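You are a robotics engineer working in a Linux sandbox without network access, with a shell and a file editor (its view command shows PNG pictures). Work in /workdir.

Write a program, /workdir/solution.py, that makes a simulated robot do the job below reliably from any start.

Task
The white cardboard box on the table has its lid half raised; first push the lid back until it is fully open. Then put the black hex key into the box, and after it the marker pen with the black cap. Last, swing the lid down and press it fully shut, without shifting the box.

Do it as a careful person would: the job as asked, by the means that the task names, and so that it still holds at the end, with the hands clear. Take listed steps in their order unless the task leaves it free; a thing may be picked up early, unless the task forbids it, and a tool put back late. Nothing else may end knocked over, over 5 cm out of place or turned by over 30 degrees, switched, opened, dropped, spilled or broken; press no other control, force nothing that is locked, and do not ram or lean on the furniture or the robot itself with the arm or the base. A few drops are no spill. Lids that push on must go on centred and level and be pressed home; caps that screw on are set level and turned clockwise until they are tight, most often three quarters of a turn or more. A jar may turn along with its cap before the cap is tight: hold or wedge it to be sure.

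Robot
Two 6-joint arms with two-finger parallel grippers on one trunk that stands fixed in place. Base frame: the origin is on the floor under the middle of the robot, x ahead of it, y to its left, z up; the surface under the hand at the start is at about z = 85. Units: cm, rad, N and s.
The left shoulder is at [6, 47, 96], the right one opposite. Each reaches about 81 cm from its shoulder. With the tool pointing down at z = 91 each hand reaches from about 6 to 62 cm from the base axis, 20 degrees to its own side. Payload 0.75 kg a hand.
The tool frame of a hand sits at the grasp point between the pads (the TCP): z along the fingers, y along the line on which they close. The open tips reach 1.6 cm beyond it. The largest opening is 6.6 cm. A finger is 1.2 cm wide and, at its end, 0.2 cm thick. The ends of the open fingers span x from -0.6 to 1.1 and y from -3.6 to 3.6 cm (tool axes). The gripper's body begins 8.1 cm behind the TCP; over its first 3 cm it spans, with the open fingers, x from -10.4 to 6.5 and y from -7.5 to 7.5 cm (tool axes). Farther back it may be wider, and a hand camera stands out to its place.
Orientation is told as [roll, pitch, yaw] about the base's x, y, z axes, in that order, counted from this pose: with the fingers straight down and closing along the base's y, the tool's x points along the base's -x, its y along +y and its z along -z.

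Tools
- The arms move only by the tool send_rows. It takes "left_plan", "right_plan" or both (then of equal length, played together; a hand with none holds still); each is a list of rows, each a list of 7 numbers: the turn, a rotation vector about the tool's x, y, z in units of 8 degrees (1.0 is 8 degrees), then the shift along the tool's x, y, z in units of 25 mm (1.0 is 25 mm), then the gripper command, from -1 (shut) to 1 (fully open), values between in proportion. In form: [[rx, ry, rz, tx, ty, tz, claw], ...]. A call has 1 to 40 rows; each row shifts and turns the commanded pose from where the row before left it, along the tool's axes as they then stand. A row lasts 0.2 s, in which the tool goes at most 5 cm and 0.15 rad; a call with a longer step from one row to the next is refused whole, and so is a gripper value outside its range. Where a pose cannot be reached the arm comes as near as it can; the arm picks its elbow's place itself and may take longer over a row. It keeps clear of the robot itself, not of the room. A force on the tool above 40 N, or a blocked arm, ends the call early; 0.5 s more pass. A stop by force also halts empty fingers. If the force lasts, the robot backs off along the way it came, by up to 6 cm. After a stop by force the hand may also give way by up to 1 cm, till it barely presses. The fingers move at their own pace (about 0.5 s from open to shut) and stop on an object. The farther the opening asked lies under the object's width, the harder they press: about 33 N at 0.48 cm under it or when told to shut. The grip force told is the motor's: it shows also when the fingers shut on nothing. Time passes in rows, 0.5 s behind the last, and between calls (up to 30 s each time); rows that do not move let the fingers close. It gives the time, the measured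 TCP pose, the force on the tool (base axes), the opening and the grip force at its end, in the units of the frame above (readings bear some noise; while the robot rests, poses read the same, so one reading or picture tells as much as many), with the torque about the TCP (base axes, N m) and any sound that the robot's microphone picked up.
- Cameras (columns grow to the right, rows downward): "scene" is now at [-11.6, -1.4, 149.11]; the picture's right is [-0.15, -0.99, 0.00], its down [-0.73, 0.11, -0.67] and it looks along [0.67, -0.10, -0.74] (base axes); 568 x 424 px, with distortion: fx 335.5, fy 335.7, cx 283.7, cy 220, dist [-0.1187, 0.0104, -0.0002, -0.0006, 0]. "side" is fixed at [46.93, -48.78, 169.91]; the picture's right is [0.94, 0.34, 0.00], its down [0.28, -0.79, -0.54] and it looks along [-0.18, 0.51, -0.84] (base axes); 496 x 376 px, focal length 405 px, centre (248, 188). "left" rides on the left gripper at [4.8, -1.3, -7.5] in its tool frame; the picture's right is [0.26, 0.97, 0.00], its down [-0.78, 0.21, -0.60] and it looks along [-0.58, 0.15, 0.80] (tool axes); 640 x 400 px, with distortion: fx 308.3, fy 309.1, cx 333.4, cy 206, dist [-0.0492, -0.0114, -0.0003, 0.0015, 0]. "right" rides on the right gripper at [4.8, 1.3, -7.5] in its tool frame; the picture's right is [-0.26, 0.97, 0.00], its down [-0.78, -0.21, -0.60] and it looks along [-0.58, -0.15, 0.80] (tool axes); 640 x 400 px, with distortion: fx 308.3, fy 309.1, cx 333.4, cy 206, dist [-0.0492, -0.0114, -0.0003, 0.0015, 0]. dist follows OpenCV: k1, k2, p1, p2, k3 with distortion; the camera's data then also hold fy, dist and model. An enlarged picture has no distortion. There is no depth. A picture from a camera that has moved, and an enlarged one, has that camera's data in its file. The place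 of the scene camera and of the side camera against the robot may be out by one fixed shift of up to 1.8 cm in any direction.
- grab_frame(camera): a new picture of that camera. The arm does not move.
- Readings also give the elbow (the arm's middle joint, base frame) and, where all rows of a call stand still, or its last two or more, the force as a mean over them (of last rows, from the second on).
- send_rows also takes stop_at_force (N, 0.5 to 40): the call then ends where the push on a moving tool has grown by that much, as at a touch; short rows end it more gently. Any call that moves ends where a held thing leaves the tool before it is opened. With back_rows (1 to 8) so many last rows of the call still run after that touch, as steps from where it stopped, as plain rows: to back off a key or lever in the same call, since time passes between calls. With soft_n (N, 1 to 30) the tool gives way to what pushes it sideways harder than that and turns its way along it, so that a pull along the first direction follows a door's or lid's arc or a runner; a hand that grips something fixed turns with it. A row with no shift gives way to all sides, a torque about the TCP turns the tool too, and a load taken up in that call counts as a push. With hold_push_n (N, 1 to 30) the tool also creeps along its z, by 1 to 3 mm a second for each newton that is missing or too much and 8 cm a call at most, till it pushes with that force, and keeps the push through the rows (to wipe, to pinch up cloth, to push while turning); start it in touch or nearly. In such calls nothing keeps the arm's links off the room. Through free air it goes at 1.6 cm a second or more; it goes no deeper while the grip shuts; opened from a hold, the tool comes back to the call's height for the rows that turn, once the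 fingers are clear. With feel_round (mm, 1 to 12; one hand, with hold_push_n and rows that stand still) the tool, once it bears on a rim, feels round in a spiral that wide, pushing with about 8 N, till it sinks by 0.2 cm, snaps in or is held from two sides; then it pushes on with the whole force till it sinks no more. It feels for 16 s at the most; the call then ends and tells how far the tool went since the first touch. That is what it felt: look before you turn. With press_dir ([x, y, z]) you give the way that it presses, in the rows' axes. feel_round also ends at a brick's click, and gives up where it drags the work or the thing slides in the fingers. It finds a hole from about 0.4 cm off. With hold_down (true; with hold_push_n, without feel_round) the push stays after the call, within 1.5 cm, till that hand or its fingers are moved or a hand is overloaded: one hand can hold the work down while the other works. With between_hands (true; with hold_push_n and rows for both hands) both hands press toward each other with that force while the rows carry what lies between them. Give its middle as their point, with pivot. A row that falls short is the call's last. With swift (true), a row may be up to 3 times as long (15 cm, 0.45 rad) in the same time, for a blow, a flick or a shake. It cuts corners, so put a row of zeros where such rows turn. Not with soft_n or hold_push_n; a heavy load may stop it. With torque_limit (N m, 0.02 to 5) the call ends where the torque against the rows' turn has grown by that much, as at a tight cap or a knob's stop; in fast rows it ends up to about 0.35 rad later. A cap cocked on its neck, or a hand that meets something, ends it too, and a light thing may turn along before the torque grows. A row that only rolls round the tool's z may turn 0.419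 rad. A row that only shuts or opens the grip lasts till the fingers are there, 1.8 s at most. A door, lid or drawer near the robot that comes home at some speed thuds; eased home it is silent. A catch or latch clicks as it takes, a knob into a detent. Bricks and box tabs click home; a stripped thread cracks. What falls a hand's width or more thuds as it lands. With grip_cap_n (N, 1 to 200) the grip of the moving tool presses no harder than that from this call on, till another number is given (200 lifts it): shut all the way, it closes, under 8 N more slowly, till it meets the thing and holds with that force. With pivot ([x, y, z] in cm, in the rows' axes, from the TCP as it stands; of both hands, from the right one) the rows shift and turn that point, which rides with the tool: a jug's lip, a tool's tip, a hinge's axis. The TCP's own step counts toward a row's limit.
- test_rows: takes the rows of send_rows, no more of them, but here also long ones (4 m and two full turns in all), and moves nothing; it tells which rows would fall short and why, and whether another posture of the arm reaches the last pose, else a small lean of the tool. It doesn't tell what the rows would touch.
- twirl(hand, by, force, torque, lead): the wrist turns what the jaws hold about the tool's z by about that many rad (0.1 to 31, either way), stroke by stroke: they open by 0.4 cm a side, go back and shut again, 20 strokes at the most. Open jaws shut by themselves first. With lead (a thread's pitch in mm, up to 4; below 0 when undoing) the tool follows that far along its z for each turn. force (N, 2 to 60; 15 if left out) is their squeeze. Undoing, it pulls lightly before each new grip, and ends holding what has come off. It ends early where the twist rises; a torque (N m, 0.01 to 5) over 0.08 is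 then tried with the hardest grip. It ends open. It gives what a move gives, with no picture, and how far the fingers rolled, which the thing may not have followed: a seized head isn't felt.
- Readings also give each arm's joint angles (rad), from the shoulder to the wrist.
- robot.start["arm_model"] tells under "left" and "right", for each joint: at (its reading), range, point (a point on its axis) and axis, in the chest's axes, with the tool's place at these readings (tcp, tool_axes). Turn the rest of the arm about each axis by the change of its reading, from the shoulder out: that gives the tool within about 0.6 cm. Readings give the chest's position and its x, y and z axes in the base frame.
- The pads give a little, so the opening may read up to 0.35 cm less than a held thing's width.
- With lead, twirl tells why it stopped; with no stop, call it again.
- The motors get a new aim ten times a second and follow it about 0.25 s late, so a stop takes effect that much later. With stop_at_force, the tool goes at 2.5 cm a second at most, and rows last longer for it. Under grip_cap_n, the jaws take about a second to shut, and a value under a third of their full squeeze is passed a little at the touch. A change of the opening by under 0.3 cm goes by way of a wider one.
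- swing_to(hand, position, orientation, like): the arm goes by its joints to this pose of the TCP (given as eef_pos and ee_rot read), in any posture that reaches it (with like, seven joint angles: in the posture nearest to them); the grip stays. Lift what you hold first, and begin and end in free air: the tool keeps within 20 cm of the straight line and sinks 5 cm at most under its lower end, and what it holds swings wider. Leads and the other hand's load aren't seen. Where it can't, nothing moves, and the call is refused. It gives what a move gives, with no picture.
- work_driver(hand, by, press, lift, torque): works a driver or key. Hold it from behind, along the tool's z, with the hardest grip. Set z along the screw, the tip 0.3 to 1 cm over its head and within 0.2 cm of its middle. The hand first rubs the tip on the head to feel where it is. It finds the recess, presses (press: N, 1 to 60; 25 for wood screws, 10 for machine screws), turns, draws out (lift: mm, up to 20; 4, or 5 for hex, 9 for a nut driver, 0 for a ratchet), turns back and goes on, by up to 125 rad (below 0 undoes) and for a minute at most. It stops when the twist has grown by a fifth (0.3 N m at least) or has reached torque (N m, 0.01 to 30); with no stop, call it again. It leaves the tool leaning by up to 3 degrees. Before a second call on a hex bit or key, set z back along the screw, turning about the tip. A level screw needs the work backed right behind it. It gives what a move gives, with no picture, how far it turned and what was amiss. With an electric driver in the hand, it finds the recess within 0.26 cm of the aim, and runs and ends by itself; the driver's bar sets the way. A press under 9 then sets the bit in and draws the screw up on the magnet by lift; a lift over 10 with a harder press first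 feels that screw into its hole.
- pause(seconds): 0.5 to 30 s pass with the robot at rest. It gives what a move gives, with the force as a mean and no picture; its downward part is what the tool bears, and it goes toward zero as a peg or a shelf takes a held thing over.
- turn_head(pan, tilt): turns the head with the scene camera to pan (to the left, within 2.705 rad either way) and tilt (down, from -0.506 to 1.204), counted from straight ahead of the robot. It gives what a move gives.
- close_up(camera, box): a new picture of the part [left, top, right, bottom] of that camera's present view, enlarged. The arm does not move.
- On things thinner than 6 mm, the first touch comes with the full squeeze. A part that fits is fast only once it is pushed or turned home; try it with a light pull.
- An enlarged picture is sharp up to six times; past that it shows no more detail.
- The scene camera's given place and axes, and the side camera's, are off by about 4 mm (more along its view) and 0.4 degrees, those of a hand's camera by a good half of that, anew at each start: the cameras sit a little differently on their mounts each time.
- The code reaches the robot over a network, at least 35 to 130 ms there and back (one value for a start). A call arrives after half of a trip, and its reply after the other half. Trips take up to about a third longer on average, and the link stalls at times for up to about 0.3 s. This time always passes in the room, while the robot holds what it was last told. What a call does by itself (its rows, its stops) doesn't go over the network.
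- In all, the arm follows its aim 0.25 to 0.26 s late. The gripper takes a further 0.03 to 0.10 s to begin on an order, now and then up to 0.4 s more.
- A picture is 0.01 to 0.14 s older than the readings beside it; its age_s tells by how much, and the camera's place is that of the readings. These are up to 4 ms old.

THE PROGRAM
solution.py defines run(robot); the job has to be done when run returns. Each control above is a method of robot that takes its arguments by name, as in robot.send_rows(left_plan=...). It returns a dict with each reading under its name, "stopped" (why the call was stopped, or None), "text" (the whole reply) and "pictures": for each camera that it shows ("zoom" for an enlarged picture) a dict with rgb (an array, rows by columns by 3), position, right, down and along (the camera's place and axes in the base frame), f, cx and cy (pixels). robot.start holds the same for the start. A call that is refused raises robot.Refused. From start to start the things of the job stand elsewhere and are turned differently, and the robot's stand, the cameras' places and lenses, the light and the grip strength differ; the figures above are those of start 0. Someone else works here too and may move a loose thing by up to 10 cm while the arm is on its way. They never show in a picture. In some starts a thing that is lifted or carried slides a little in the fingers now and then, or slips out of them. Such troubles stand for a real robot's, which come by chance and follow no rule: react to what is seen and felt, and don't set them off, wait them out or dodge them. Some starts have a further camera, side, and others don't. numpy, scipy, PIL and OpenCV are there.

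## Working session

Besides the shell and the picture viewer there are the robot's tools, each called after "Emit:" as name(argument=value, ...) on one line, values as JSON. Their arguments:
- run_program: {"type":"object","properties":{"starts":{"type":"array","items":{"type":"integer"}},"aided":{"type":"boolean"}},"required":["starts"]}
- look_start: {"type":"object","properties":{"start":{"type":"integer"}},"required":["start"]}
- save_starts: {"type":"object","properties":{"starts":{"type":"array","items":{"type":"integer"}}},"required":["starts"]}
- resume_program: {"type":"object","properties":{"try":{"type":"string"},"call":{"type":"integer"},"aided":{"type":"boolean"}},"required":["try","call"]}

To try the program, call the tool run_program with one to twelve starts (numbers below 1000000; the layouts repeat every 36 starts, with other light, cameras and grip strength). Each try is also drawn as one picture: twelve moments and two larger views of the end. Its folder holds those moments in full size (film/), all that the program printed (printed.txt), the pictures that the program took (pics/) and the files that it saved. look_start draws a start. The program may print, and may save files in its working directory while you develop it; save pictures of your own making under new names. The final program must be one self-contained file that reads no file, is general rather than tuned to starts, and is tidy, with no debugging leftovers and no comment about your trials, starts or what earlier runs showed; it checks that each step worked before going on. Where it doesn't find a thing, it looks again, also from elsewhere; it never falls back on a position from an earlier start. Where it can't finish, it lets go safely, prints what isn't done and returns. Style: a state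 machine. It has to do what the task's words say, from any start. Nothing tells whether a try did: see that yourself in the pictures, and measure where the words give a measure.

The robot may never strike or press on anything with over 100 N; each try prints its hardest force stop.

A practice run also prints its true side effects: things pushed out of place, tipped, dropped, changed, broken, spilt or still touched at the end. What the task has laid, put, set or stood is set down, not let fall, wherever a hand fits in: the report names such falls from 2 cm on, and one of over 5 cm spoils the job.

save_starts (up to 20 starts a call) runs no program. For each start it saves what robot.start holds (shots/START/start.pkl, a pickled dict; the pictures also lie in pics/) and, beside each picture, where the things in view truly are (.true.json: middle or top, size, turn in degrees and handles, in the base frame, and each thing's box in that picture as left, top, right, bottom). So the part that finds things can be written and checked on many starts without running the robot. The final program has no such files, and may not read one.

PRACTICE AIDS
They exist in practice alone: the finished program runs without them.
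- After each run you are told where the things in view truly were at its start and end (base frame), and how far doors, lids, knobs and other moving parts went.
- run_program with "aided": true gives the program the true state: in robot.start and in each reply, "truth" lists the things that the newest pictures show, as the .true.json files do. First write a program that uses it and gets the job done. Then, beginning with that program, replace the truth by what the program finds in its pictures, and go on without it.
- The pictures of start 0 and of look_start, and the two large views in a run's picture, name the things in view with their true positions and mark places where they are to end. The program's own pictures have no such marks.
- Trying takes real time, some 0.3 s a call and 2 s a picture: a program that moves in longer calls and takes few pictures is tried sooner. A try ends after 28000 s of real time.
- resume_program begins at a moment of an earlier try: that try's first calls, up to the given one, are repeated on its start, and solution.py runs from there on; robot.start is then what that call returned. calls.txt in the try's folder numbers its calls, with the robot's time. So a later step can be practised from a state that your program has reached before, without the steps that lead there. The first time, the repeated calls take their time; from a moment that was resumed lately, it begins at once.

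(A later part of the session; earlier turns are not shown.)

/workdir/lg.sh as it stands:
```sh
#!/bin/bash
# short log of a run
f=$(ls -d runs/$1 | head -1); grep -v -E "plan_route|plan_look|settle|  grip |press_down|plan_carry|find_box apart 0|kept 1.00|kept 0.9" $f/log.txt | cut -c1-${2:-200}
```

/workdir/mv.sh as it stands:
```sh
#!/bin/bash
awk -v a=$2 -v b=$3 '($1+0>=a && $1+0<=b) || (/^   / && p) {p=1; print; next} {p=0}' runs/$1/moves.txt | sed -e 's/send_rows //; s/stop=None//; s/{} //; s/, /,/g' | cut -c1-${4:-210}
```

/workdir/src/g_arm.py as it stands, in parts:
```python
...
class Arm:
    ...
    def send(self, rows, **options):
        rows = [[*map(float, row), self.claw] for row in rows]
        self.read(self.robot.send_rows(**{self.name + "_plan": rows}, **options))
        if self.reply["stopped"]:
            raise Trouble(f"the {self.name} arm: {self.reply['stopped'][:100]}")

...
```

```bash
cd /workdir; bash lg.sh 045_start307 150 | grep -v -E "kept|survey|measure_box|next_action|learn|calibrate|fetch ==" | sed -n '30,100p'; grep hold_push runs/045_start307/moves.txt | sed -n '25,60p' | sed -e 's/ key=.* pen/ pen/; s/ stop=None//; s/send_rows //; s/ F=\[[^]]*\]//; s/ r=\[[^]]*\]//; s/ o=.*box/ box/; s/rows=.*p=/p=/' | cut -c1-120
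```

```text
[299   833s]   plan_nudge left cost 30.31 [40.82 -6.44 86.55 -0.31  0.8  -0.09] [45.61 -7.46] (1.5s)
[299   833s]   plan_nudge right cost 2.99 [41.58 -6.89 86.72  3.    0.09  0.46] [50.42 -8.43] (1.5s)
[319   894s]   look_for marker pen [50.62 -4.89] yaw 8 side 1 sc 0.99 | err [ 1.32 -1.29] 1 z 85.8 (0.2s)
[319   894s]   plan_nudge right cost 3.28 [41.62 -6.62 86.71  3.    0.11  0.46] [50.27 -8.65] (1.7s)
[340   929s]   height right -0.28 (0.0s)
[370   966s]   find None (1.3s)
[370   966s] search ========== cpu 225
[379   982s]   look_for None (0.3s)
[395  1007s]   look_for marker pen [51.88 -5.38] yaw 10 side 1 sc 0.93 | err [ 1.18 -1.78] 2 z 85.8 (0.2s)
[404  1014s]   find None (1.4s)
[404  1014s]   plan marker pen lid 150 None (15.5s)
[404  1014s]   plan marker pen lid 85 None (13.3s)
[404  1014s] nudge ========== cpu 267
[404  1014s]   plan_nudge left cost 34.26 [50.88 -2.17 86.78 -0.66  0.39 -0.37] [ 40.79 -10.49] (1.5s)
[404  1014s]   plan_nudge right cost 2.92 [42.94 -6.82 86.8   1.72  0.22  0.41] [53.33 -9.37] (1.5s)
[426  1077s]   look_for marker pen [51.97 -4.6 ] yaw 10 side 1 sc 0.98 | err [ 1.27 -1.  ] 2 z 85.8 (0.2s)
[426  1077s]   plan_nudge right cost 3.65 [43.04 -6.48 86.69  3.14  0.12  0.48] [53.23 -8.78] (1.5s)
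[447  1110s]   height right -0.31 (0.0s)
[476  1145s]   find None (1.1s)
[476  1145s] search ========== cpu 302
[486  1162s]   look_for None (0.2s)
[501  1184s]   look_for None (0.1s)
[514  1200s]   look_for None (0.1s)
[530  1222s]   look_for None (0.1s)
[545  1240s]   look_for None (0.1s)
[550  1248s]   look_for None (0.1s)
[554  1251s]   look_for None (0.1s)
[566  1265s]   look_for None (0.3s)
[566  1265s] PRINT The marker pen was not found.
[566  1265s] raise_lid ========== cpu 330
[566  1265s]   plan_stroke left to 85 cost 0.74 open 0.0 n [-1.24  0.31 -0.68 -8.6   7.8   0.21  0.25  0.27 -1.04] (1.4s)
[642  1342s]   find marker pen [ 65.58 -77.02] yaw 265 side 1 sc 0.70 | err [ 12.98 -73.42] -104 z 85.8 (1.3s)
[642  1342s]   plan marker pen lid 150 None (7.7s)
[642  1342s]   plan marker pen lid 87 None (9.2s)
[642  1342s] open_lid ========== cpu 365
[642  1342s]   plan_stroke left to 135 cost 0.49 open 0.0 n [-3.06  0.93 -0.02 -6.28  7.4   0.31 -0.05 -0.09  0.13] (1.7s)
[725  1455s]   find marker pen [ 65.63 -77.06] yaw 264 side 1 sc 0.71 | err [ 13.03 -73.46] -105 z 85.8 (1.2s)
[725  1455s]   plan marker pen lid 150 None (7.1s)
[725  1455s]   plan marker pen lid 85 None (7.2s)
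[725  1455s] nudge ========== cpu 400
[725  1455s]   plan_nudge left cost 950.85 [ 62.52 -74.2   86.3   -1.57   0.61  -0.79] [ 70.13 -58.11] (1.2s)
[725  1455s]   plan_nudge right cost 71.22 [ 62.48 -85.12  86.47  -2.96   0.63  -0.15] [ 63.64 -80.44] (1.2s)
[725  1455s] PRINT No way found to move what looks like the marker pen.
[725  1455s] search ========== cpu 403
[736  1494s]   look_for None (0.2s)
[752  1516s]   look_for marker pen [54.08 -4.82] yaw 12 side 1 sc 0.86 | err [ 1.48 -1.22] 3 z 85.8 (0.1s)
[763  1527s]   find None (1.2s)
[763  1527s]   plan marker pen lid 150 None (13.8s)
[763  1527s]   plan marker pen lid 85 None (12.1s)
[763  1527s] nudge ========== cpu 444
[763  1527s]   plan_nudge left cost 34.17 [54.99 -1.51 86.76 -0.73  0.48 -0.3 ] [50.72 -5.53] (1.4s)
[763  1527s]   plan_nudge right cost 3.75 [45.36 -6.63 86.71  3.17  0.06  0.47] [51.81 -7.66] (1.5s)
[784  1590s]   look_for marker pen [54.02 -4.56] yaw 10 side 1 sc 0.98 | err [ 1.42 -0.96] 1 z 85.8 (0.1s)
[784  1590s]   plan_nudge right cost 3.85 [45.47 -6.11 86.74  0.22  0.17  0.5 ] [54.45 -8.53] (1.6s)
[815  1640s]   height right -0.26 (0.0s)
[842  1673s]   find None (1.4s)
[842  1673s] search ========== cpu 489
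[852  1691s]   look_for None (0.3s)
[868  1716s]   look_for marker pen [59.71 -4.79] yaw 19 side 1 sc 0.95 | err [ 1.11 -1.89] 0 z 85.8 (0.2s)
[877  1724s]   find None (1.1s)
[877  1724s]   plan marker pen lid 150 r cost 4.23 grip [ 0.   -0.43  0.41  0.59] spot [50.28  2.73] (14.2s)
[897  1769s]   look_for marker pen [58.97 -4.33] yaw 20 side 1 sc 0.98 | err [ 0.37 -1.43] 1 z 85.8 (0.1s)
[897  1769s] PRINT The marker pen cannot be picked up as planned.
[897  1769s]   plan marker pen lid 150 None (13.9s)
[897  1769s] nudge ========== cpu 547
[897  1769s]   plan_nudge left cost 36.88 [56.26 -1.78 86.61 -1.87  0.56 -0.3 ] [52.58 -5.39] (1.5s)
[897  1769s]   plan_nudge right cost 4.82 [51.09 -5.3  86.73  0.19  0.21  0.5 ] [55.82 -7.12] (1.5s)
[923  1826s]   look_for marker pen [58.97 -4.67] yaw 19 side 1 sc 0.98 | err [ 0.37 -1.77] 0 z 85.8 (0.1s)
[923  1826s]   plan_nudge right cost 4.21 [50.82 -6.04 86.74  0.19  0.24  0.48] [55.49 -7.37] (1.5s)
[944  1859s]   height right -0.27 (0.0s)
[971  1890s]   find marker pen [54.01 -2.83] yaw 308 side 1 sc 0.76 | err [-7.19 -0.33] -85 z 85.8 (1.9s)
346 939.5 right p=[47.97, -6.93, 86.12] box=[49.7, 2.9, 89.3] pen=[50.7, -3.6, 85.8]
347 941.3 right p=[49.2, -7.23, 86.1] box=[49.7, 2.9, 89.3] pen=[50.7, -3.6, 85.8]
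447 1109.6 right p=[42.18, -5.11, 86.2] box=[49.7, 2.9, 89.3] pen=[50.7, -3.6, 85.8]
448 1111.4 right p=[42.43, -5.18, 86.18] box=[49.7, 2.9, 89.3] pen=[50.7, -3.6, 85.8]
449 1113.1 right p=[44.77, -5.98, 86.16] box=[49.7, 2.9, 89.3] pen=[52.6, -3.5, 85.8]
450 1114.9 right p=[46.38, -6.41, 86.12] box=[49.7, 2.9, 89.3] pen=[52.6, -3.5, 85.8]
451 1116.6 right p=[47.71, -6.61, 86.09] box=[49.7, 2.9, 89.3] pen=[52.6, -3.5, 85.8]
452 1118.3 right p=[49.3, -6.99, 86.11] box=[49.7, 2.9, 89.3] pen=[52.6, -3.5, 85.8]
453 1120.1 right p=[50.69, -7.27, 86.07] box=[49.7, 2.9, 89.3] pen=[52.6, -3.5, 85.8]
454 1121.8 right p=[52.07, -7.55, 86.05] box=[49.7, 2.9, 89.3] pen=[52.6, -3.5, 85.8]
815 1640.4 right p=[44.08, -5.01, 86.38] box=[49.7, 2.8, 89.3] pen=[52.6, -3.6, 85.8]
816 1642.1 right p=[44.75, -4.7, 86.36] box=[49.7, 2.8, 89.3] pen=[52.6, -3.6, 85.8]
817 1643.9 right p=[46.84, -5.25, 86.34] box=[49.7, 2.8, 89.3] pen=[54.4, -3.5, 85.8]
818 1645.6 right p=[47.95, -5.47, 86.34] box=[49.7, 2.8, 89.3] pen=[55.4, -3.3, 85.8]
819 1647.4 right p=[49.82, -6.35, 86.31] box=[49.7, 2.8, 89.3] pen=[57.0, -3.3, 85.8]
820 1649.1 right p=[50.72, -6.43, 86.3] box=[49.7, 2.8, 89.3] pen=[57.8, -3.2, 85.8]
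821 1650.9 right p=[51.72, -6.45, 86.27] box=[49.7, 2.8, 89.3] pen=[58.6, -2.9, 85.8]
822 1652.6 right p=[53.1, -6.9, 86.24] box=[49.7, 2.8, 89.3] pen=[58.6, -2.9, 85.8]
944 1858.8 right p=[49.66, -4.61, 86.38] box=[49.7, 2.8, 89.3] pen=[58.6, -2.9, 85.8]
945 1860.5 right p=[49.93, -4.48, 86.35] box=[49.7, 2.8, 89.3] pen=[58.6, -2.9, 85.8]
946 1862.3 right p=[50.58, -4.61, 86.34] box=[49.7, 2.8, 89.3] pen=[58.6, -2.9, 85.8]
947 1864.0 right p=[52.15, -5.63, 86.31] box=[49.7, 2.8, 89.3] pen=[59.4, -2.9, 85.8]
948 1865.8 right p=[52.47, -5.57, 86.32] box=[49.7, 2.8, 89.3] pen=[59.7, -2.8, 85.8]
949 1867.5 right p=[52.86, -5.49, 86.33] box=[49.7, 2.8, 89.3] pen=[60.1, -2.7, 85.8]
950 1869.3 right p=[53.54, -5.68, 86.31] box=[49.7, 2.8, 89.3] pen=[60.6, -2.6, 85.8]
951 1871.0 right p=[54.28, -5.95, 86.28] box=[49.7, 2.8, 89.3] pen=[61.2, -2.5, 85.8]
```

```bash
cd /workdir; ls; wc -l src/*.py; awk 'length>120' src/*.py; cp -r src old/src_045; grep -n "nudge" src/*.py
```

```text
build.py
cal.pkl
dev.py
devtail.py
e1.txt
e2.txt
f0.txt
f1.txt
f2.txt
lg.sh
mont.py
mv.sh
o1.txt
o2.txt
old
par.sh
pics
probe.py
runs
shim.py
shots
solution.py
src
start0
sub.py
summ.py
t1.py
t10.py
t11.py
t12.py
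t13.py
t14.py
t15.py
t16.py
t17.py
t18.py
t19.py
t2.py
t20.py
t21.py
t22.py
t23.py
t24.py
t25.py
t26.py
t27.py
t28.py
t29.py
t3.py
t30.py
t31.py
t32.py
t33.py
t34.py
t4.py
t5.py
t6.py
t7.py
t8.py
t9.py
tab.py
v
v.png
vb.py
x1.py
x2.py
x3.py
x4.py
x5.py
x6.py
x7.py
x8.py
x9.py
   126 src/a_head.py
    95 src/b_view.py
   122 src/c_box.py
   234 src/d_fit.py
   142 src/e_things.py
    95 src/f_bench.py
   286 src/g_arm.py
   410 src/h_plan.py
   510 src/k_job.py
  2020 total
src/d_fit.py:165:            nudged = self._pixels(self.change + 1e-4 * np.eye(10), points, self.box.lid)
src/d_fit.py:166:            slopes = np.einsum("kni,ni->nk", nudged - pixels, normals) / 1e-4
src/h_plan.py:293:def plan_nudge(bench, arm, thing):
src/k_job.py:95:                 State.OPEN: self.open_lid, State.RAISE: self.raise_lid, State.NUDGE: self.nudge,
src/k_job.py:341:    def nudge(self):
src/k_job.py:344:        nudge = min((plan_nudge(bench, arm, expected) for arm in self.arms), key=lambda nudge: nudge.cost)
src/k_job.py:345:        arm = nudge.arm
src/k_job.py:346:        if nudge.cost < IMPOSSIBLE:
src/k_job.py:347:            self.calibrate(arm, nudge.down[0])
src/k_job.py:348:            nudge = plan_nudge(bench, arm, self.inspect(arm, nudge.down[0]))
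src/k_job.py:349:        if nudge.cost >= IMPOSSIBLE:
src/k_job.py:356:        self.travel(arm, nudge.down[-1])
src/k_job.py:357:        arm.settle(nudge.down[-1], 0.3)
src/k_job.py:359:        if abs(self.lower(arm, nudge.down)) > 0.9:
src/k_job.py:361:        for pose in nudge.sweep:
src/k_job.py:363:        arm.follow(nudge.away)
```

```bash
cd /workdir; cat src/k_job.py
```

```text
# ---------------------------------------------------------------- the scene camera

class Lookout:
    """The camera on the head, with a correction of its tilt and height once the box has shown what they are."""

    def __init__(self, robot):
        self.robot, self.change, self.view = robot, None, None
        self.least_likeness = {KEY: 0.76, PEN: 0.76}

    def face(self, pan):
        self.robot.turn_head(pan=pan, tilt=0.8)
        self.change = None

    def _corrected(self, picture):
        view = View(picture)
        return view if self.change is None else view.moved(self.change, view.position)

    def picture(self):
        self.view = self._corrected(self.robot.grab_frame(camera="scene")["pictures"]["scene"])
        return self.view

    def close_up(self, points, margin):
        window = self.view.window(points, margin)
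        if window is None:
            raise Trouble("that place is out of the scene camera's sight")
        return self._corrected(self.robot.close_up(camera="scene", box=window)["pictures"]["zoom"])

    def measure_box(self, rough, expected_lid):
        """The box from a close-up, or None if that does not bear out the rough guess."""
        def rating(fit):
            return fit.rating() + 0.5 * fit.quality + 0.03 * (abs(fit.box.lid - expected_lid) < 0.15)

        guesses = [rough]
        for lid in (expected_lid, rough.twin_lid(self.view.position)):
            if lid < Box.OPEN + 0.15 and all(abs(lid - box.lid) > 0.15 for box in guesses):
                guesses.append(rough.with_lid(lid))
        evidence = Evidence(self.close_up(np.vstack([box.to_world(box.outline(3.0)[0]) for box in guesses]), 20), rough)
        sigma = [0.6, 0.6, 0.03, 0.06] + ([0.006, 0.006, 0.006, 0, 0, 0.7] if self.change is None else [0] * 6)
        fit = max((Fit(evidence, box, sigma).search((4, 2), 400).polished(25) for box in guesses), key=rating)
        if fit.quality < 0.4:
            return None
        if self.change is None:
            self.change = fit.change[4:]
            self.view = self.view.moved(self.change, self.view.position)
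        return fit.box

    def find(self, kind, bench):
        """The thing, sought all over the table and confirmed in a close-up, or None."""
        tried, best, least = np.zeros_like(self.view.valid), None, self.least_likeness[kind]
        table_middle = np.array([bench.front + 24, -14])
        for _ in range(3):
            rough = least < 0.93 and find_thing(kind, self.view, tried, bench, table_middle, 50, 0.5)
            if not rough:
                break
            middle = rough.frame.position
            view = self.close_up(middle + 14 * heading(np.arange(8) * np.pi / 4), 4)
            best = find_thing(kind, view, ~view.valid, bench, middle, 18, least) or best
            least = least if best is None else best.likeness
            tried |= rough.cover(self.view, 0.8)
        return best

    def misled(self, thing):
        """Asks for a better likeness from now on, since a hand found nothing where this thing seemed to lie."""
        if thing.likeness < 0.88:
            self.least_likeness[thing.kind] = max(self.least_likeness[thing.kind], thing.likeness + 0.03)


# ---------------------------------------------------------------- the job

State = Enum("State", "START SURVEY SEARCH OPEN RAISE NUDGE FETCH SET_DOWN CLOSE RECOVER FINISH END")


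class Job:
    """The state machine. SURVEY checks what has been achieved and picks the next action; actions return to it."""

    ORDER = (KEY, PEN)
    FULLY_OPEN = Box.OPEN - np.radians(5)
    TRIES = {State.START: 3, State.SURVEY: 50, State.SEARCH: 6, State.OPEN: 8, State.RAISE: 3, State.NUDGE: 9,
             State.FETCH: 26, State.SET_DOWN: 18, State.CLOSE: 9, State.RECOVER: 18}

    def __init__(self, robot):
        self.robot, self.lookout = robot, Lookout(robot)
        self.arms = [Arm(robot, name) for name in ("left", "right")]
        self.troubles = (Trouble, robot.Refused, ArithmeticError, LookupError, ValueError, cv2.error)
        self.tries = Counter()
        # What is known of the table; the box is trusted to stand still once a seeming move of it has been surveyed.
        self.bench, self.last_seen, self.trust_box = None, {}, False
        # The thing being worked on, its carry and the arm that holds it; things that may stay put while the lid opens.
        self.kind, self.carry, self.holder, self.hints, self.ready = None, None, None, {}, set()
        # How far the job has got.
        self.opened, self.stowed, self.closed_from, self.pressed_at, self.shut = False, [], None, [], False

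    def run(self):
        steps = {State.START: self.start, State.SURVEY: self.survey, State.SEARCH: self.search,
                 State.OPEN: self.open_lid, State.RAISE: self.raise_lid, State.NUDGE: self.nudge,
                 State.FETCH: self.fetch, State.SET_DOWN: self.set_down, State.CLOSE: self.close_lid,
                 State.RECOVER: self.recover, State.FINISH: self.finish}
        state = State.START
        while state is not State.END:
            self.tries[state] += 1
            if self.tries[state] > self.TRIES.get(state, 1):
                print(f"Giving up after too many tries at {state.name}.")
                state = State.FINISH
            try:
                state = steps[state]()
            except self.troubles as trouble:
                print(f"{state.name}: {trouble}")
                state = State.RECOVER

    # ---- moving about

    def travel(self, arm, goal, must=False):
        """Takes a hand to a pose by a clear way. If it must, it goes back along its trail until there is one."""
        route, gaps, cost = plan_route(self.bench, arm, goal, 1)
        if cost > 2.5:
            route, gaps, cost = plan_route(self.bench, arm, goal, 4)
        if cost >= IMPOSSIBLE / 2:
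            if not must or len(arm.trail) < 2:
                raise Trouble(f"no clear way for the {arm.name} hand")
            arm.retrace(len(arm.trail) - 1)
            return self.travel(arm, goal, must)
        arm.travelled = len(arm.trail)
        for first, last, gap, top_pace in zip([arm.pose, *route], route, gaps, (1.6, 2.8, 1.6)):
            rows, top_pace = (3, 1.6) if gap < 4 or arm is self.holder else (5, top_pace)
            pace = np.clip(0.7 * gap, 0.9, top_pace)
            for waypoint in between(first, last, int(np.ceil(len(arm.steps(first, last, pace)) / rows))):
                arm.follow(waypoint[None], pace, 2 * rows)
                arm.travelled = len(arm.trail)
                arm.check_load()
                if not must and length(waypoint[:3] - self.bench.box.origin) < 34:
                    self.check_box()

    def park(self, arms):
        for arm in arms:
            if apart(arm.pose, arm.parking) > 4:
                self.travel(arm, arm.parking, must=True)

    def look_at(self, arm, points, distance, like=None):
        """Takes the open hand to where its camera sees these points."""
        pose, cost = plan_look(self.bench, arm, points, distance, like)
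        if cost >= IMPOSSIBLE:
            raise Trouble(f"the {arm.name} hand cannot get a view")
        self.park(other for other in self.arms if other is not arm)
        self.travel(arm, pose)
        arm.grip(WIDE)

    def look_for(self, arm, kind, middle, half, least):
        return find_thing(kind, arm.picture(), arm.behind_fingers(WIDE), self.bench, middle, half, least)

    def check_box(self):
        """Makes sure that the box still stands where it was surveyed."""
        box = self.bench.box
        fit = None if self.trust_box else find_box(self.lookout.picture(), box, [box.lid])
        if fit is not None and fit.quality > 0.45 and 1.6 < fit.box.apart(box) < 25:
            self.trust_box = True
            self.bench.block(fit.box.to_world(fit.box.outline(0.7)[0]))
            raise Trouble("the box seems to have been moved")

    def calibrate(self, arm, like=None):
        """Measures the arm's error by looking at the box, from a pose like the one that it is to work in."""
        box = self.bench.box
        wanted = arm.looks + (1 if arm.looks or like is None else 2)
        for attempt in range(4):
            self.look_at(arm, box.to_world(box.outline(4.0)[0]), 27 + 3 * attempt, like if arm.looks else None)
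            fit = Fit(Evidence(arm.picture(), box), box, [0, 0, 0, 0.03, *arm.uncertainty()], arm.frame.position)
            fit = fit.search().polished()
            if fit.quality > 0.45 and fit.seen > 0.3:
                arm.learn(fit.change[4:], fit.covariance[4:, 4:])
            if arm.looks >= wanted:
                return
        raise Trouble(f"the {arm.name} camera does not show the box clearly")

    # ---- looking

    def start(self):
        for arm in self.arms:
            arm.follow(plan_way_in(arm, self.tries[State.START] > 1), pace=2.0, rows=4)
            arm.trail = [arm.parking]
        self.lookout.face(-0.1)
        return State.SURVEY

    def locate_box(self):
        last = self.bench and self.bench.box
        lids = [Box.HALF_RAISED] if last is None else [last.lid]
        for pan in (None, -0.1, 0.35, -0.55):
            if pan is not None:
                self.lookout.face(pan)
                lids = np.radians([0, 40, 75, 110, 150])
            fit = find_box(self.lookout.picture(), last, lids)
            box = fit and self.lookout.measure_box(fit.box, Box.HALF_RAISED if last is None else last.lid)
            if box:
                self.trust_box &= last is not None and box.apart(last) < 1.0
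                return box
        raise Trouble("the box is nowhere to be seen")

    def survey(self):
        self.park(self.arms)
        box, known = self.locate_box(), self.bench.things if self.bench else {}
        bench = Bench(box, self.lookout.view, {})
        for kind in (PEN, KEY):
            if kind not in self.stowed:
                seen, before = self.lookout.find(kind, bench), known.get(kind)
                convincing = seen is not None and (before is None or seen.likeness > before.likeness - 0.12)
                bench.note(kind, seen if convincing else before)
        self.bench = Bench(box, bench.view, bench.things)
        return self.next_action()

    def next_action(self):
        bench = self.bench
        is_open = bench.box.lid > self.FULLY_OPEN
        self.opened |= is_open
        waiting = [kind for kind in self.ORDER if kind not in self.stowed]
        if not waiting:
            self.shut = self.lid_is_home()
            return State.FINISH if self.shut else State.CLOSE
        for self.kind in waiting[:1] if is_open else waiting:
            if self.kind not in bench.things:
                return State.SEARCH
            if not is_open and self.kind not in self.ready and self.must_move_first():
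                return State.FETCH
        if not is_open:
            return State.OPEN
        if bench.in_box(bench.things[self.kind]):
            self.note(self.kind, bench.things[self.kind])
            return self.next_action()
        self.carry = self.plan(Box.OPEN)
        return State.RAISE if self.carry is None and self.plan(Box.UPRIGHT) else State.FETCH

    def lid_is_home(self):
        """Whether the lid lies flat, and either sank by its last few degrees under a press or withstood a second."""
        lid = np.degrees(self.bench.box.lid)
        return lid < 3.3 and (len(self.pressed_at) > 1 or any(3 < before - lid < 9 for before in self.pressed_at))

    def note(self, kind, thing):
        self.bench.note(kind, thing)
        if thing is not None and self.bench.in_box(thing):
            print(f"The {kind.name} lies in the box.")
            self.stowed.append(kind)

    def plan(self, lid):
        """The best way to bring the present thing into the box; the more it has been moved, the more direct."""
        kind = self.kind
        return best_chain(self.bench, self.bench.things[kind], self.arms, lid, 0.8 + 0.3 * self.tries[kind] ** 2,
                          self.hints.get(kind, ()))

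    def must_move_first(self):
        """Whether the open lid would be so much in the way of the present thing that it is better moved now."""
        later, box = self.plan(Box.OPEN), self.bench.box
        covered = box.under_open_lid(self.bench.things[self.kind].points).mean()
        cost = np.inf if later is None else later.cost + 3 * covered
        self.carry = self.plan(box.lid) if cost > 3.2 else None
        if self.carry is not None and self.carry.cost < cost - 0.3:
            return True
        self.ready.add(self.kind)
        return False

    def search(self):
        """Looks with the hands' cameras: in the box, round the thing's last place, behind the box, and all over."""
        bench, box = self.bench, self.bench.box
        places = bench.places[1::3, 1::3]
        hidden = grow(bench.behind_box, 3)[1::3, 1::3]
        near = np.min([length(places - arm.mount) for arm in self.arms], axis=0) < 74
        inside = box.outside(box.to_local(places)) < -0.5
        zones = [inside] if self.opened else []
        zones += [(length(places - self.last_seen.get(self.kind, box.origin)) < 13) & ~inside, hidden & ~inside & near]
        zones += [bench.bare[1::3, 1::3] & near & (np.abs(places[..., 1] - y) < 14) for y in (-14, -40, 12)]
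        for zone in zones:
            points = places[zone] + 0.4 * UP
            for _ in range(2):
                if len(points) < 6:
                    break
                arm = min(self.arms, key=lambda arm: plan_look(bench, arm, points, 30)[1])
                if not arm.looks:
                    self.calibrate(arm)
                self.look_at(arm, points, 30)
                least = 0.7 if zone is inside else min(self.lookout.least_likeness[self.kind] + 0.04, 0.8)
                thing = self.look_for(arm, self.kind, points.mean(axis=0), 32, least)
                if thing is not None:
                    self.note(self.kind, thing)
                    return State.SURVEY
                points = points[~sees(box, arm, arm.frame, points)]
        print(f"The {self.kind.name} was not found.")
        self.lookout.least_likeness[self.kind] = 0.7
        return State.RAISE if box.lid > self.FULLY_OPEN else State.SURVEY

    # ---- the lid

    def push_lid(self, ends):
        stroke = plan_stroke(self.bench, self.arms, ends)
        if stroke is None or stroke.cost >= IMPOSSIBLE:
            raise Trouble("no hand can get at the lid")
        arm, path = stroke.arm, stroke.path()
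        if not (stroke.pressing and arm.looks):
            self.calibrate(arm, path[len(path) // 2])
        arm.grip(stroke.opening)
        self.travel(arm, path[0])
        arm.settle(path[0], 0.4)
        arm.follow(path[1:2])
        if arm.settle(path[1]) > 0.8:
            raise Trouble(f"the {arm.name} hand does not get to the lid")
        self.bench.box = self.bench.box.with_lid(Box.OPEN if stroke.end == Box.TOPPLED else stroke.end)
        arm.follow(path[2:-2 - stroke.pressing], pace=0.4, rows=1)
        if stroke.pressing:
            self.pressed_at.append(np.degrees(stroke.box.lid))
            arm.press_down(3.0 * len(self.pressed_at), 2.5)
        arm.follow(path[-2:])
        self.trust_box = False
        return State.SURVEY

    def open_lid(self):
        """The lid runs on to its stop once it leans far enough back; a push against the stop would tip the box."""
        lid = self.bench.box.lid
        return self.push_lid([Box.TOPPLED, (lid + Box.TOPPLED) / 2] if lid < np.radians(120) else [Box.OPEN])

    def raise_lid(self):
        """Stands the lid up for the while, to get at a thing that has come to lie under it."""
        self.ready.discard(self.kind)
        return self.push_lid([Box.UPRIGHT])

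    def close_lid(self):
        self.closed_from = self.closed_from or self.bench.box
        lid = np.degrees(self.bench.box.lid)
        ends = [65, 100, 125] if lid > 95 else [0, 35]
        return self.push_lid([np.radians(end) for end in ends if end == 0 or end < lid - 12])

    # ---- the key and the pen

    def inspect(self, arm, like):
        """The present thing as this hand's camera shows it from close by, from a pose not unlike a given one."""
        kind, expected = self.kind, self.bench.things[self.kind]
        self.look_at(arm, expected.surroundings(), 20, like)
        self.last_seen[kind] = expected.frame.position
        thing = self.look_for(arm, kind, expected.frame.position, 12, 0.72)
        if thing is None or length(thing.points - expected.points).max() > 3.5:
            self.lookout.misled(expected)
            self.bench.note(kind, None)
            raise Trouble(f"the {kind.name} is not where it was")
        self.bench.note(kind, thing)
        return thing

    def nudge(self):
        """Pushes a thing that the fingers cannot get round, as at the box's wall, out into the open."""
        bench, kind, expected = self.bench, self.kind, self.bench.things[self.kind]
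        nudge = min((plan_nudge(bench, arm, expected) for arm in self.arms), key=lambda nudge: nudge.cost)
        arm = nudge.arm
        if nudge.cost < IMPOSSIBLE:
            self.calibrate(arm, nudge.down[0])
            nudge = plan_nudge(bench, arm, self.inspect(arm, nudge.down[0]))
        if nudge.cost >= IMPOSSIBLE:
            print(f"No way found to move what looks like the {kind.name}.")
            self.lookout.misled(expected)
            self.stretch_further()
            bench.note(kind, None)
            return State.SEARCH
        arm.grip(0.0)
        self.travel(arm, nudge.down[-1])
        arm.settle(nudge.down[-1], 0.3)
        bench.note(kind, None)
        if abs(self.lower(arm, nudge.down)) > 0.9:
            raise Trouble(f"the {arm.name} hand does not get down beside the {kind.name}")
        for pose in nudge.sweep:
            arm.press_down(1.0, 1.2, pose[:2] - arm.pose[:2])
        arm.follow(nudge.away)
        self.last_seen[kind] = np.r_[arm.pose[:2], TABLE]
        return State.SURVEY

    def fetch(self):
        kind, carry = self.kind, self.carry
        if carry is None:
            return State.NUDGE
        arm = carry.legs[0][0]
        if len(carry.legs) == 1 or not arm.looks:
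            self.calibrate(arm, carry.put[0] if len(carry.legs) == 1 else None)
        thing = self.inspect(arm, carry.pick[0])
        carry = plan_carry(self.bench, thing, carry.legs, carry.numbers)
        if carry.cost >= IMPOSSIBLE:
            print(f"The {kind.name} cannot be picked up as planned.")
            self.stretch_further()
            self.carry = self.plan(carry.legs[0][1])
            return State.FETCH
        arm.grip(approach_opening(kind))
        self.travel(arm, carry.pick[-1])
        self.carry = carry._replace(pick=self.line_up(arm, thing, carry))
        self.pick_up(arm, thing)
        return State.SET_DOWN

    def stretch_further(self):
        """Lets the arms use more of their reach, till a thing has next been set down."""
        for arm in self.arms:
            arm.reach.reserve = max(arm.reach.reserve - 0.6, 0.7)

    def line_up(self, arm, thing, carry):
        """The poses of the pick, turned and moved sideways to where the hovering hand's camera shows the thing."""
        arm.settle(carry.pick[-1], 0.4)
        seen = find_again(thing, arm.picture(), arm.behind_fingers(approach_opening(thing.kind)), self.bench)
        if seen is None:
            self.bench.note(thing.kind, None)
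            raise Trouble(f"the {thing.kind.name} is no longer under the hand")
        before, now = (each.frame @ grip_frame(thing, carry.grip) for each in (thing, seen))
        across = unit(now.axes[:, 1] * (1, 1, 0))
        sideways = across * (across @ (now.position - before.position))
        if length(sideways) > 1.25:
            self.bench.note(thing.kind, None)
            raise Trouble(f"the {thing.kind.name} seems to have been moved")
        return carry.pick + np.r_[sideways, wrap(seen.yaw - thing.yaw), 0, 0]

    def pick_up(self, arm, thing):
        kind, poses = thing.kind, self.carry.pick
        if abs(self.lower(arm, poses)) > 0.9 or length(arm.pose[:2] - poses[0, :2]) > 1.2:
            raise Trouble(f"the {arm.name} hand does not get down to the {kind.name}")
        arm.grip(release_opening(kind))
        arm.press_down(2.0, 1.0)
        arm.grip(0.0)
        if not 1.25 * kind.radius < arm.opening < 2 * kind.radius + 0.5:
            arm.grip(approach_opening(kind))
            raise Trouble(f"the fingers missed the {kind.name}")
        self.holder = arm
        self.bench.note(kind, None)
        arm.load = np.c_[grip_frame(thing, self.carry.grip).to_local(thing.core), np.full(len(thing.core), kind.radius)]
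        arm.watch_load()
        arm.follow(poses[1:], pace=0.8)

    @staticmethod
    def lower(arm, poses):
        """Comes down along these poses (lowest first) till it bears lightly; gives the fingertips' height then."""
        arm.follow(poses[:0:-1], pace=0.8)
        if arm.settle(poses[1]) < 1.0:
            arm.follow((poses[:1] + poses[1:2]) / 2)
        arm.press_down(2.0, 2.4)
        return arm.height()

    def set_down(self):
        arm, kind, carry = self.holder, self.kind, self.carry
        poses, into_box = carry.put, len(carry.legs) == 1
        self.travel(arm, poses[-1])
        if arm.opening < 0.1:
            raise Trouble(f"the {kind.name} is no longer in the hand")
        arm.settle(poses[-1], 0.3)
        if into_box:
            arm.follow(poses[-2::-1])
        if arm.settle(poses[0], 0.4) > 1.0 if into_box else self.lower(arm, poses) > 1.6:
            raise Trouble(f"the {arm.name} hand does not get down with the {kind.name}")
        self.let_go()
        self.bench.note(kind, carry.spot)
        arm.follow(poses[1:])
        self.trust_box = False
        for each in self.arms:
            each.reach.reserve = Reach.RESERVE
        if into_box:
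            self.look_at(arm, carry.spot.surroundings(), 24, poses[0])
            self.note(kind, self.look_for(arm, kind, self.bench.box.origin, 14, 0.68))
        else:
            self.tries[kind] += 1
            self.hints[kind] = carry.numbers[-5:]
        return State.SURVEY

    def let_go(self):
        arm, self.holder = self.holder, None
        arm.forget_load()
        if arm.opening > 0.1:
            arm.grip(release_opening(self.kind))

    # ---- when things go wrong, and the end

    def recover(self):
        """Backs out of a step that has failed, and lays a thing that is still held on the table."""
        if self.bench is None:
            return State.SURVEY if self.tries[State.SURVEY] else State.START
        if self.holder is not None and self.holder.opening < 0.1:
            self.last_seen[self.kind] = np.r_[self.holder.pose[:2], TABLE]
            self.let_go()
        for arm in self.arms:
            if len(arm.trail) > arm.travelled or apart(arm.pose, arm.trail[-1]) > 2.5:
                arm.retrace(arm.travelled)
        if self.holder is not None:
            self.lay_down(self.holder)
        return State.SURVEY

    def lay_down(self, arm):
        """Lays the held thing back where it was; if it dangles, sets it on its end nearby and draws it down flat."""
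        poses = plan_laying(self.bench, arm) if arm.dangling else self.carry.pick
        self.travel(arm, poses[-1], must=True)
        if arm.dangling:
            arm.press_down(3.0, 5.0)
            arm.press_down(3.0, 8.0, poses[0, :2] - poses[-1, :2])
            poses = poses[:3]
        self.lower(arm, poses)
        self.let_go()
        arm.follow(poses[1:])

    def finish(self):
        """Frees and clears the hands, and tells how far the job has got."""
        for _ in range(3 * (self.bench is not None)):
            try:
                self.recover()
                self.park(self.arms)
                break
            except self.troubles as trouble:
                print(f"FINISH: {trouble}")
        missing = ["opening the lid"] * (not self.opened)
        missing += [f"putting the {kind.name} into the box" for kind in self.ORDER if kind not in self.stowed]
        missing += ["pressing the lid shut"] * (not self.shut)
        if self.closed_from is not None and self.bench.box.apart(self.closed_from) > 2:
            missing.append("keeping the box in its place")
        print(f"Not done: {', '.join(missing)}." if missing else "Done: key and pen are in the box, its lid is shut.")
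        return State.END


def run(robot):
    Job(robot).run()
```

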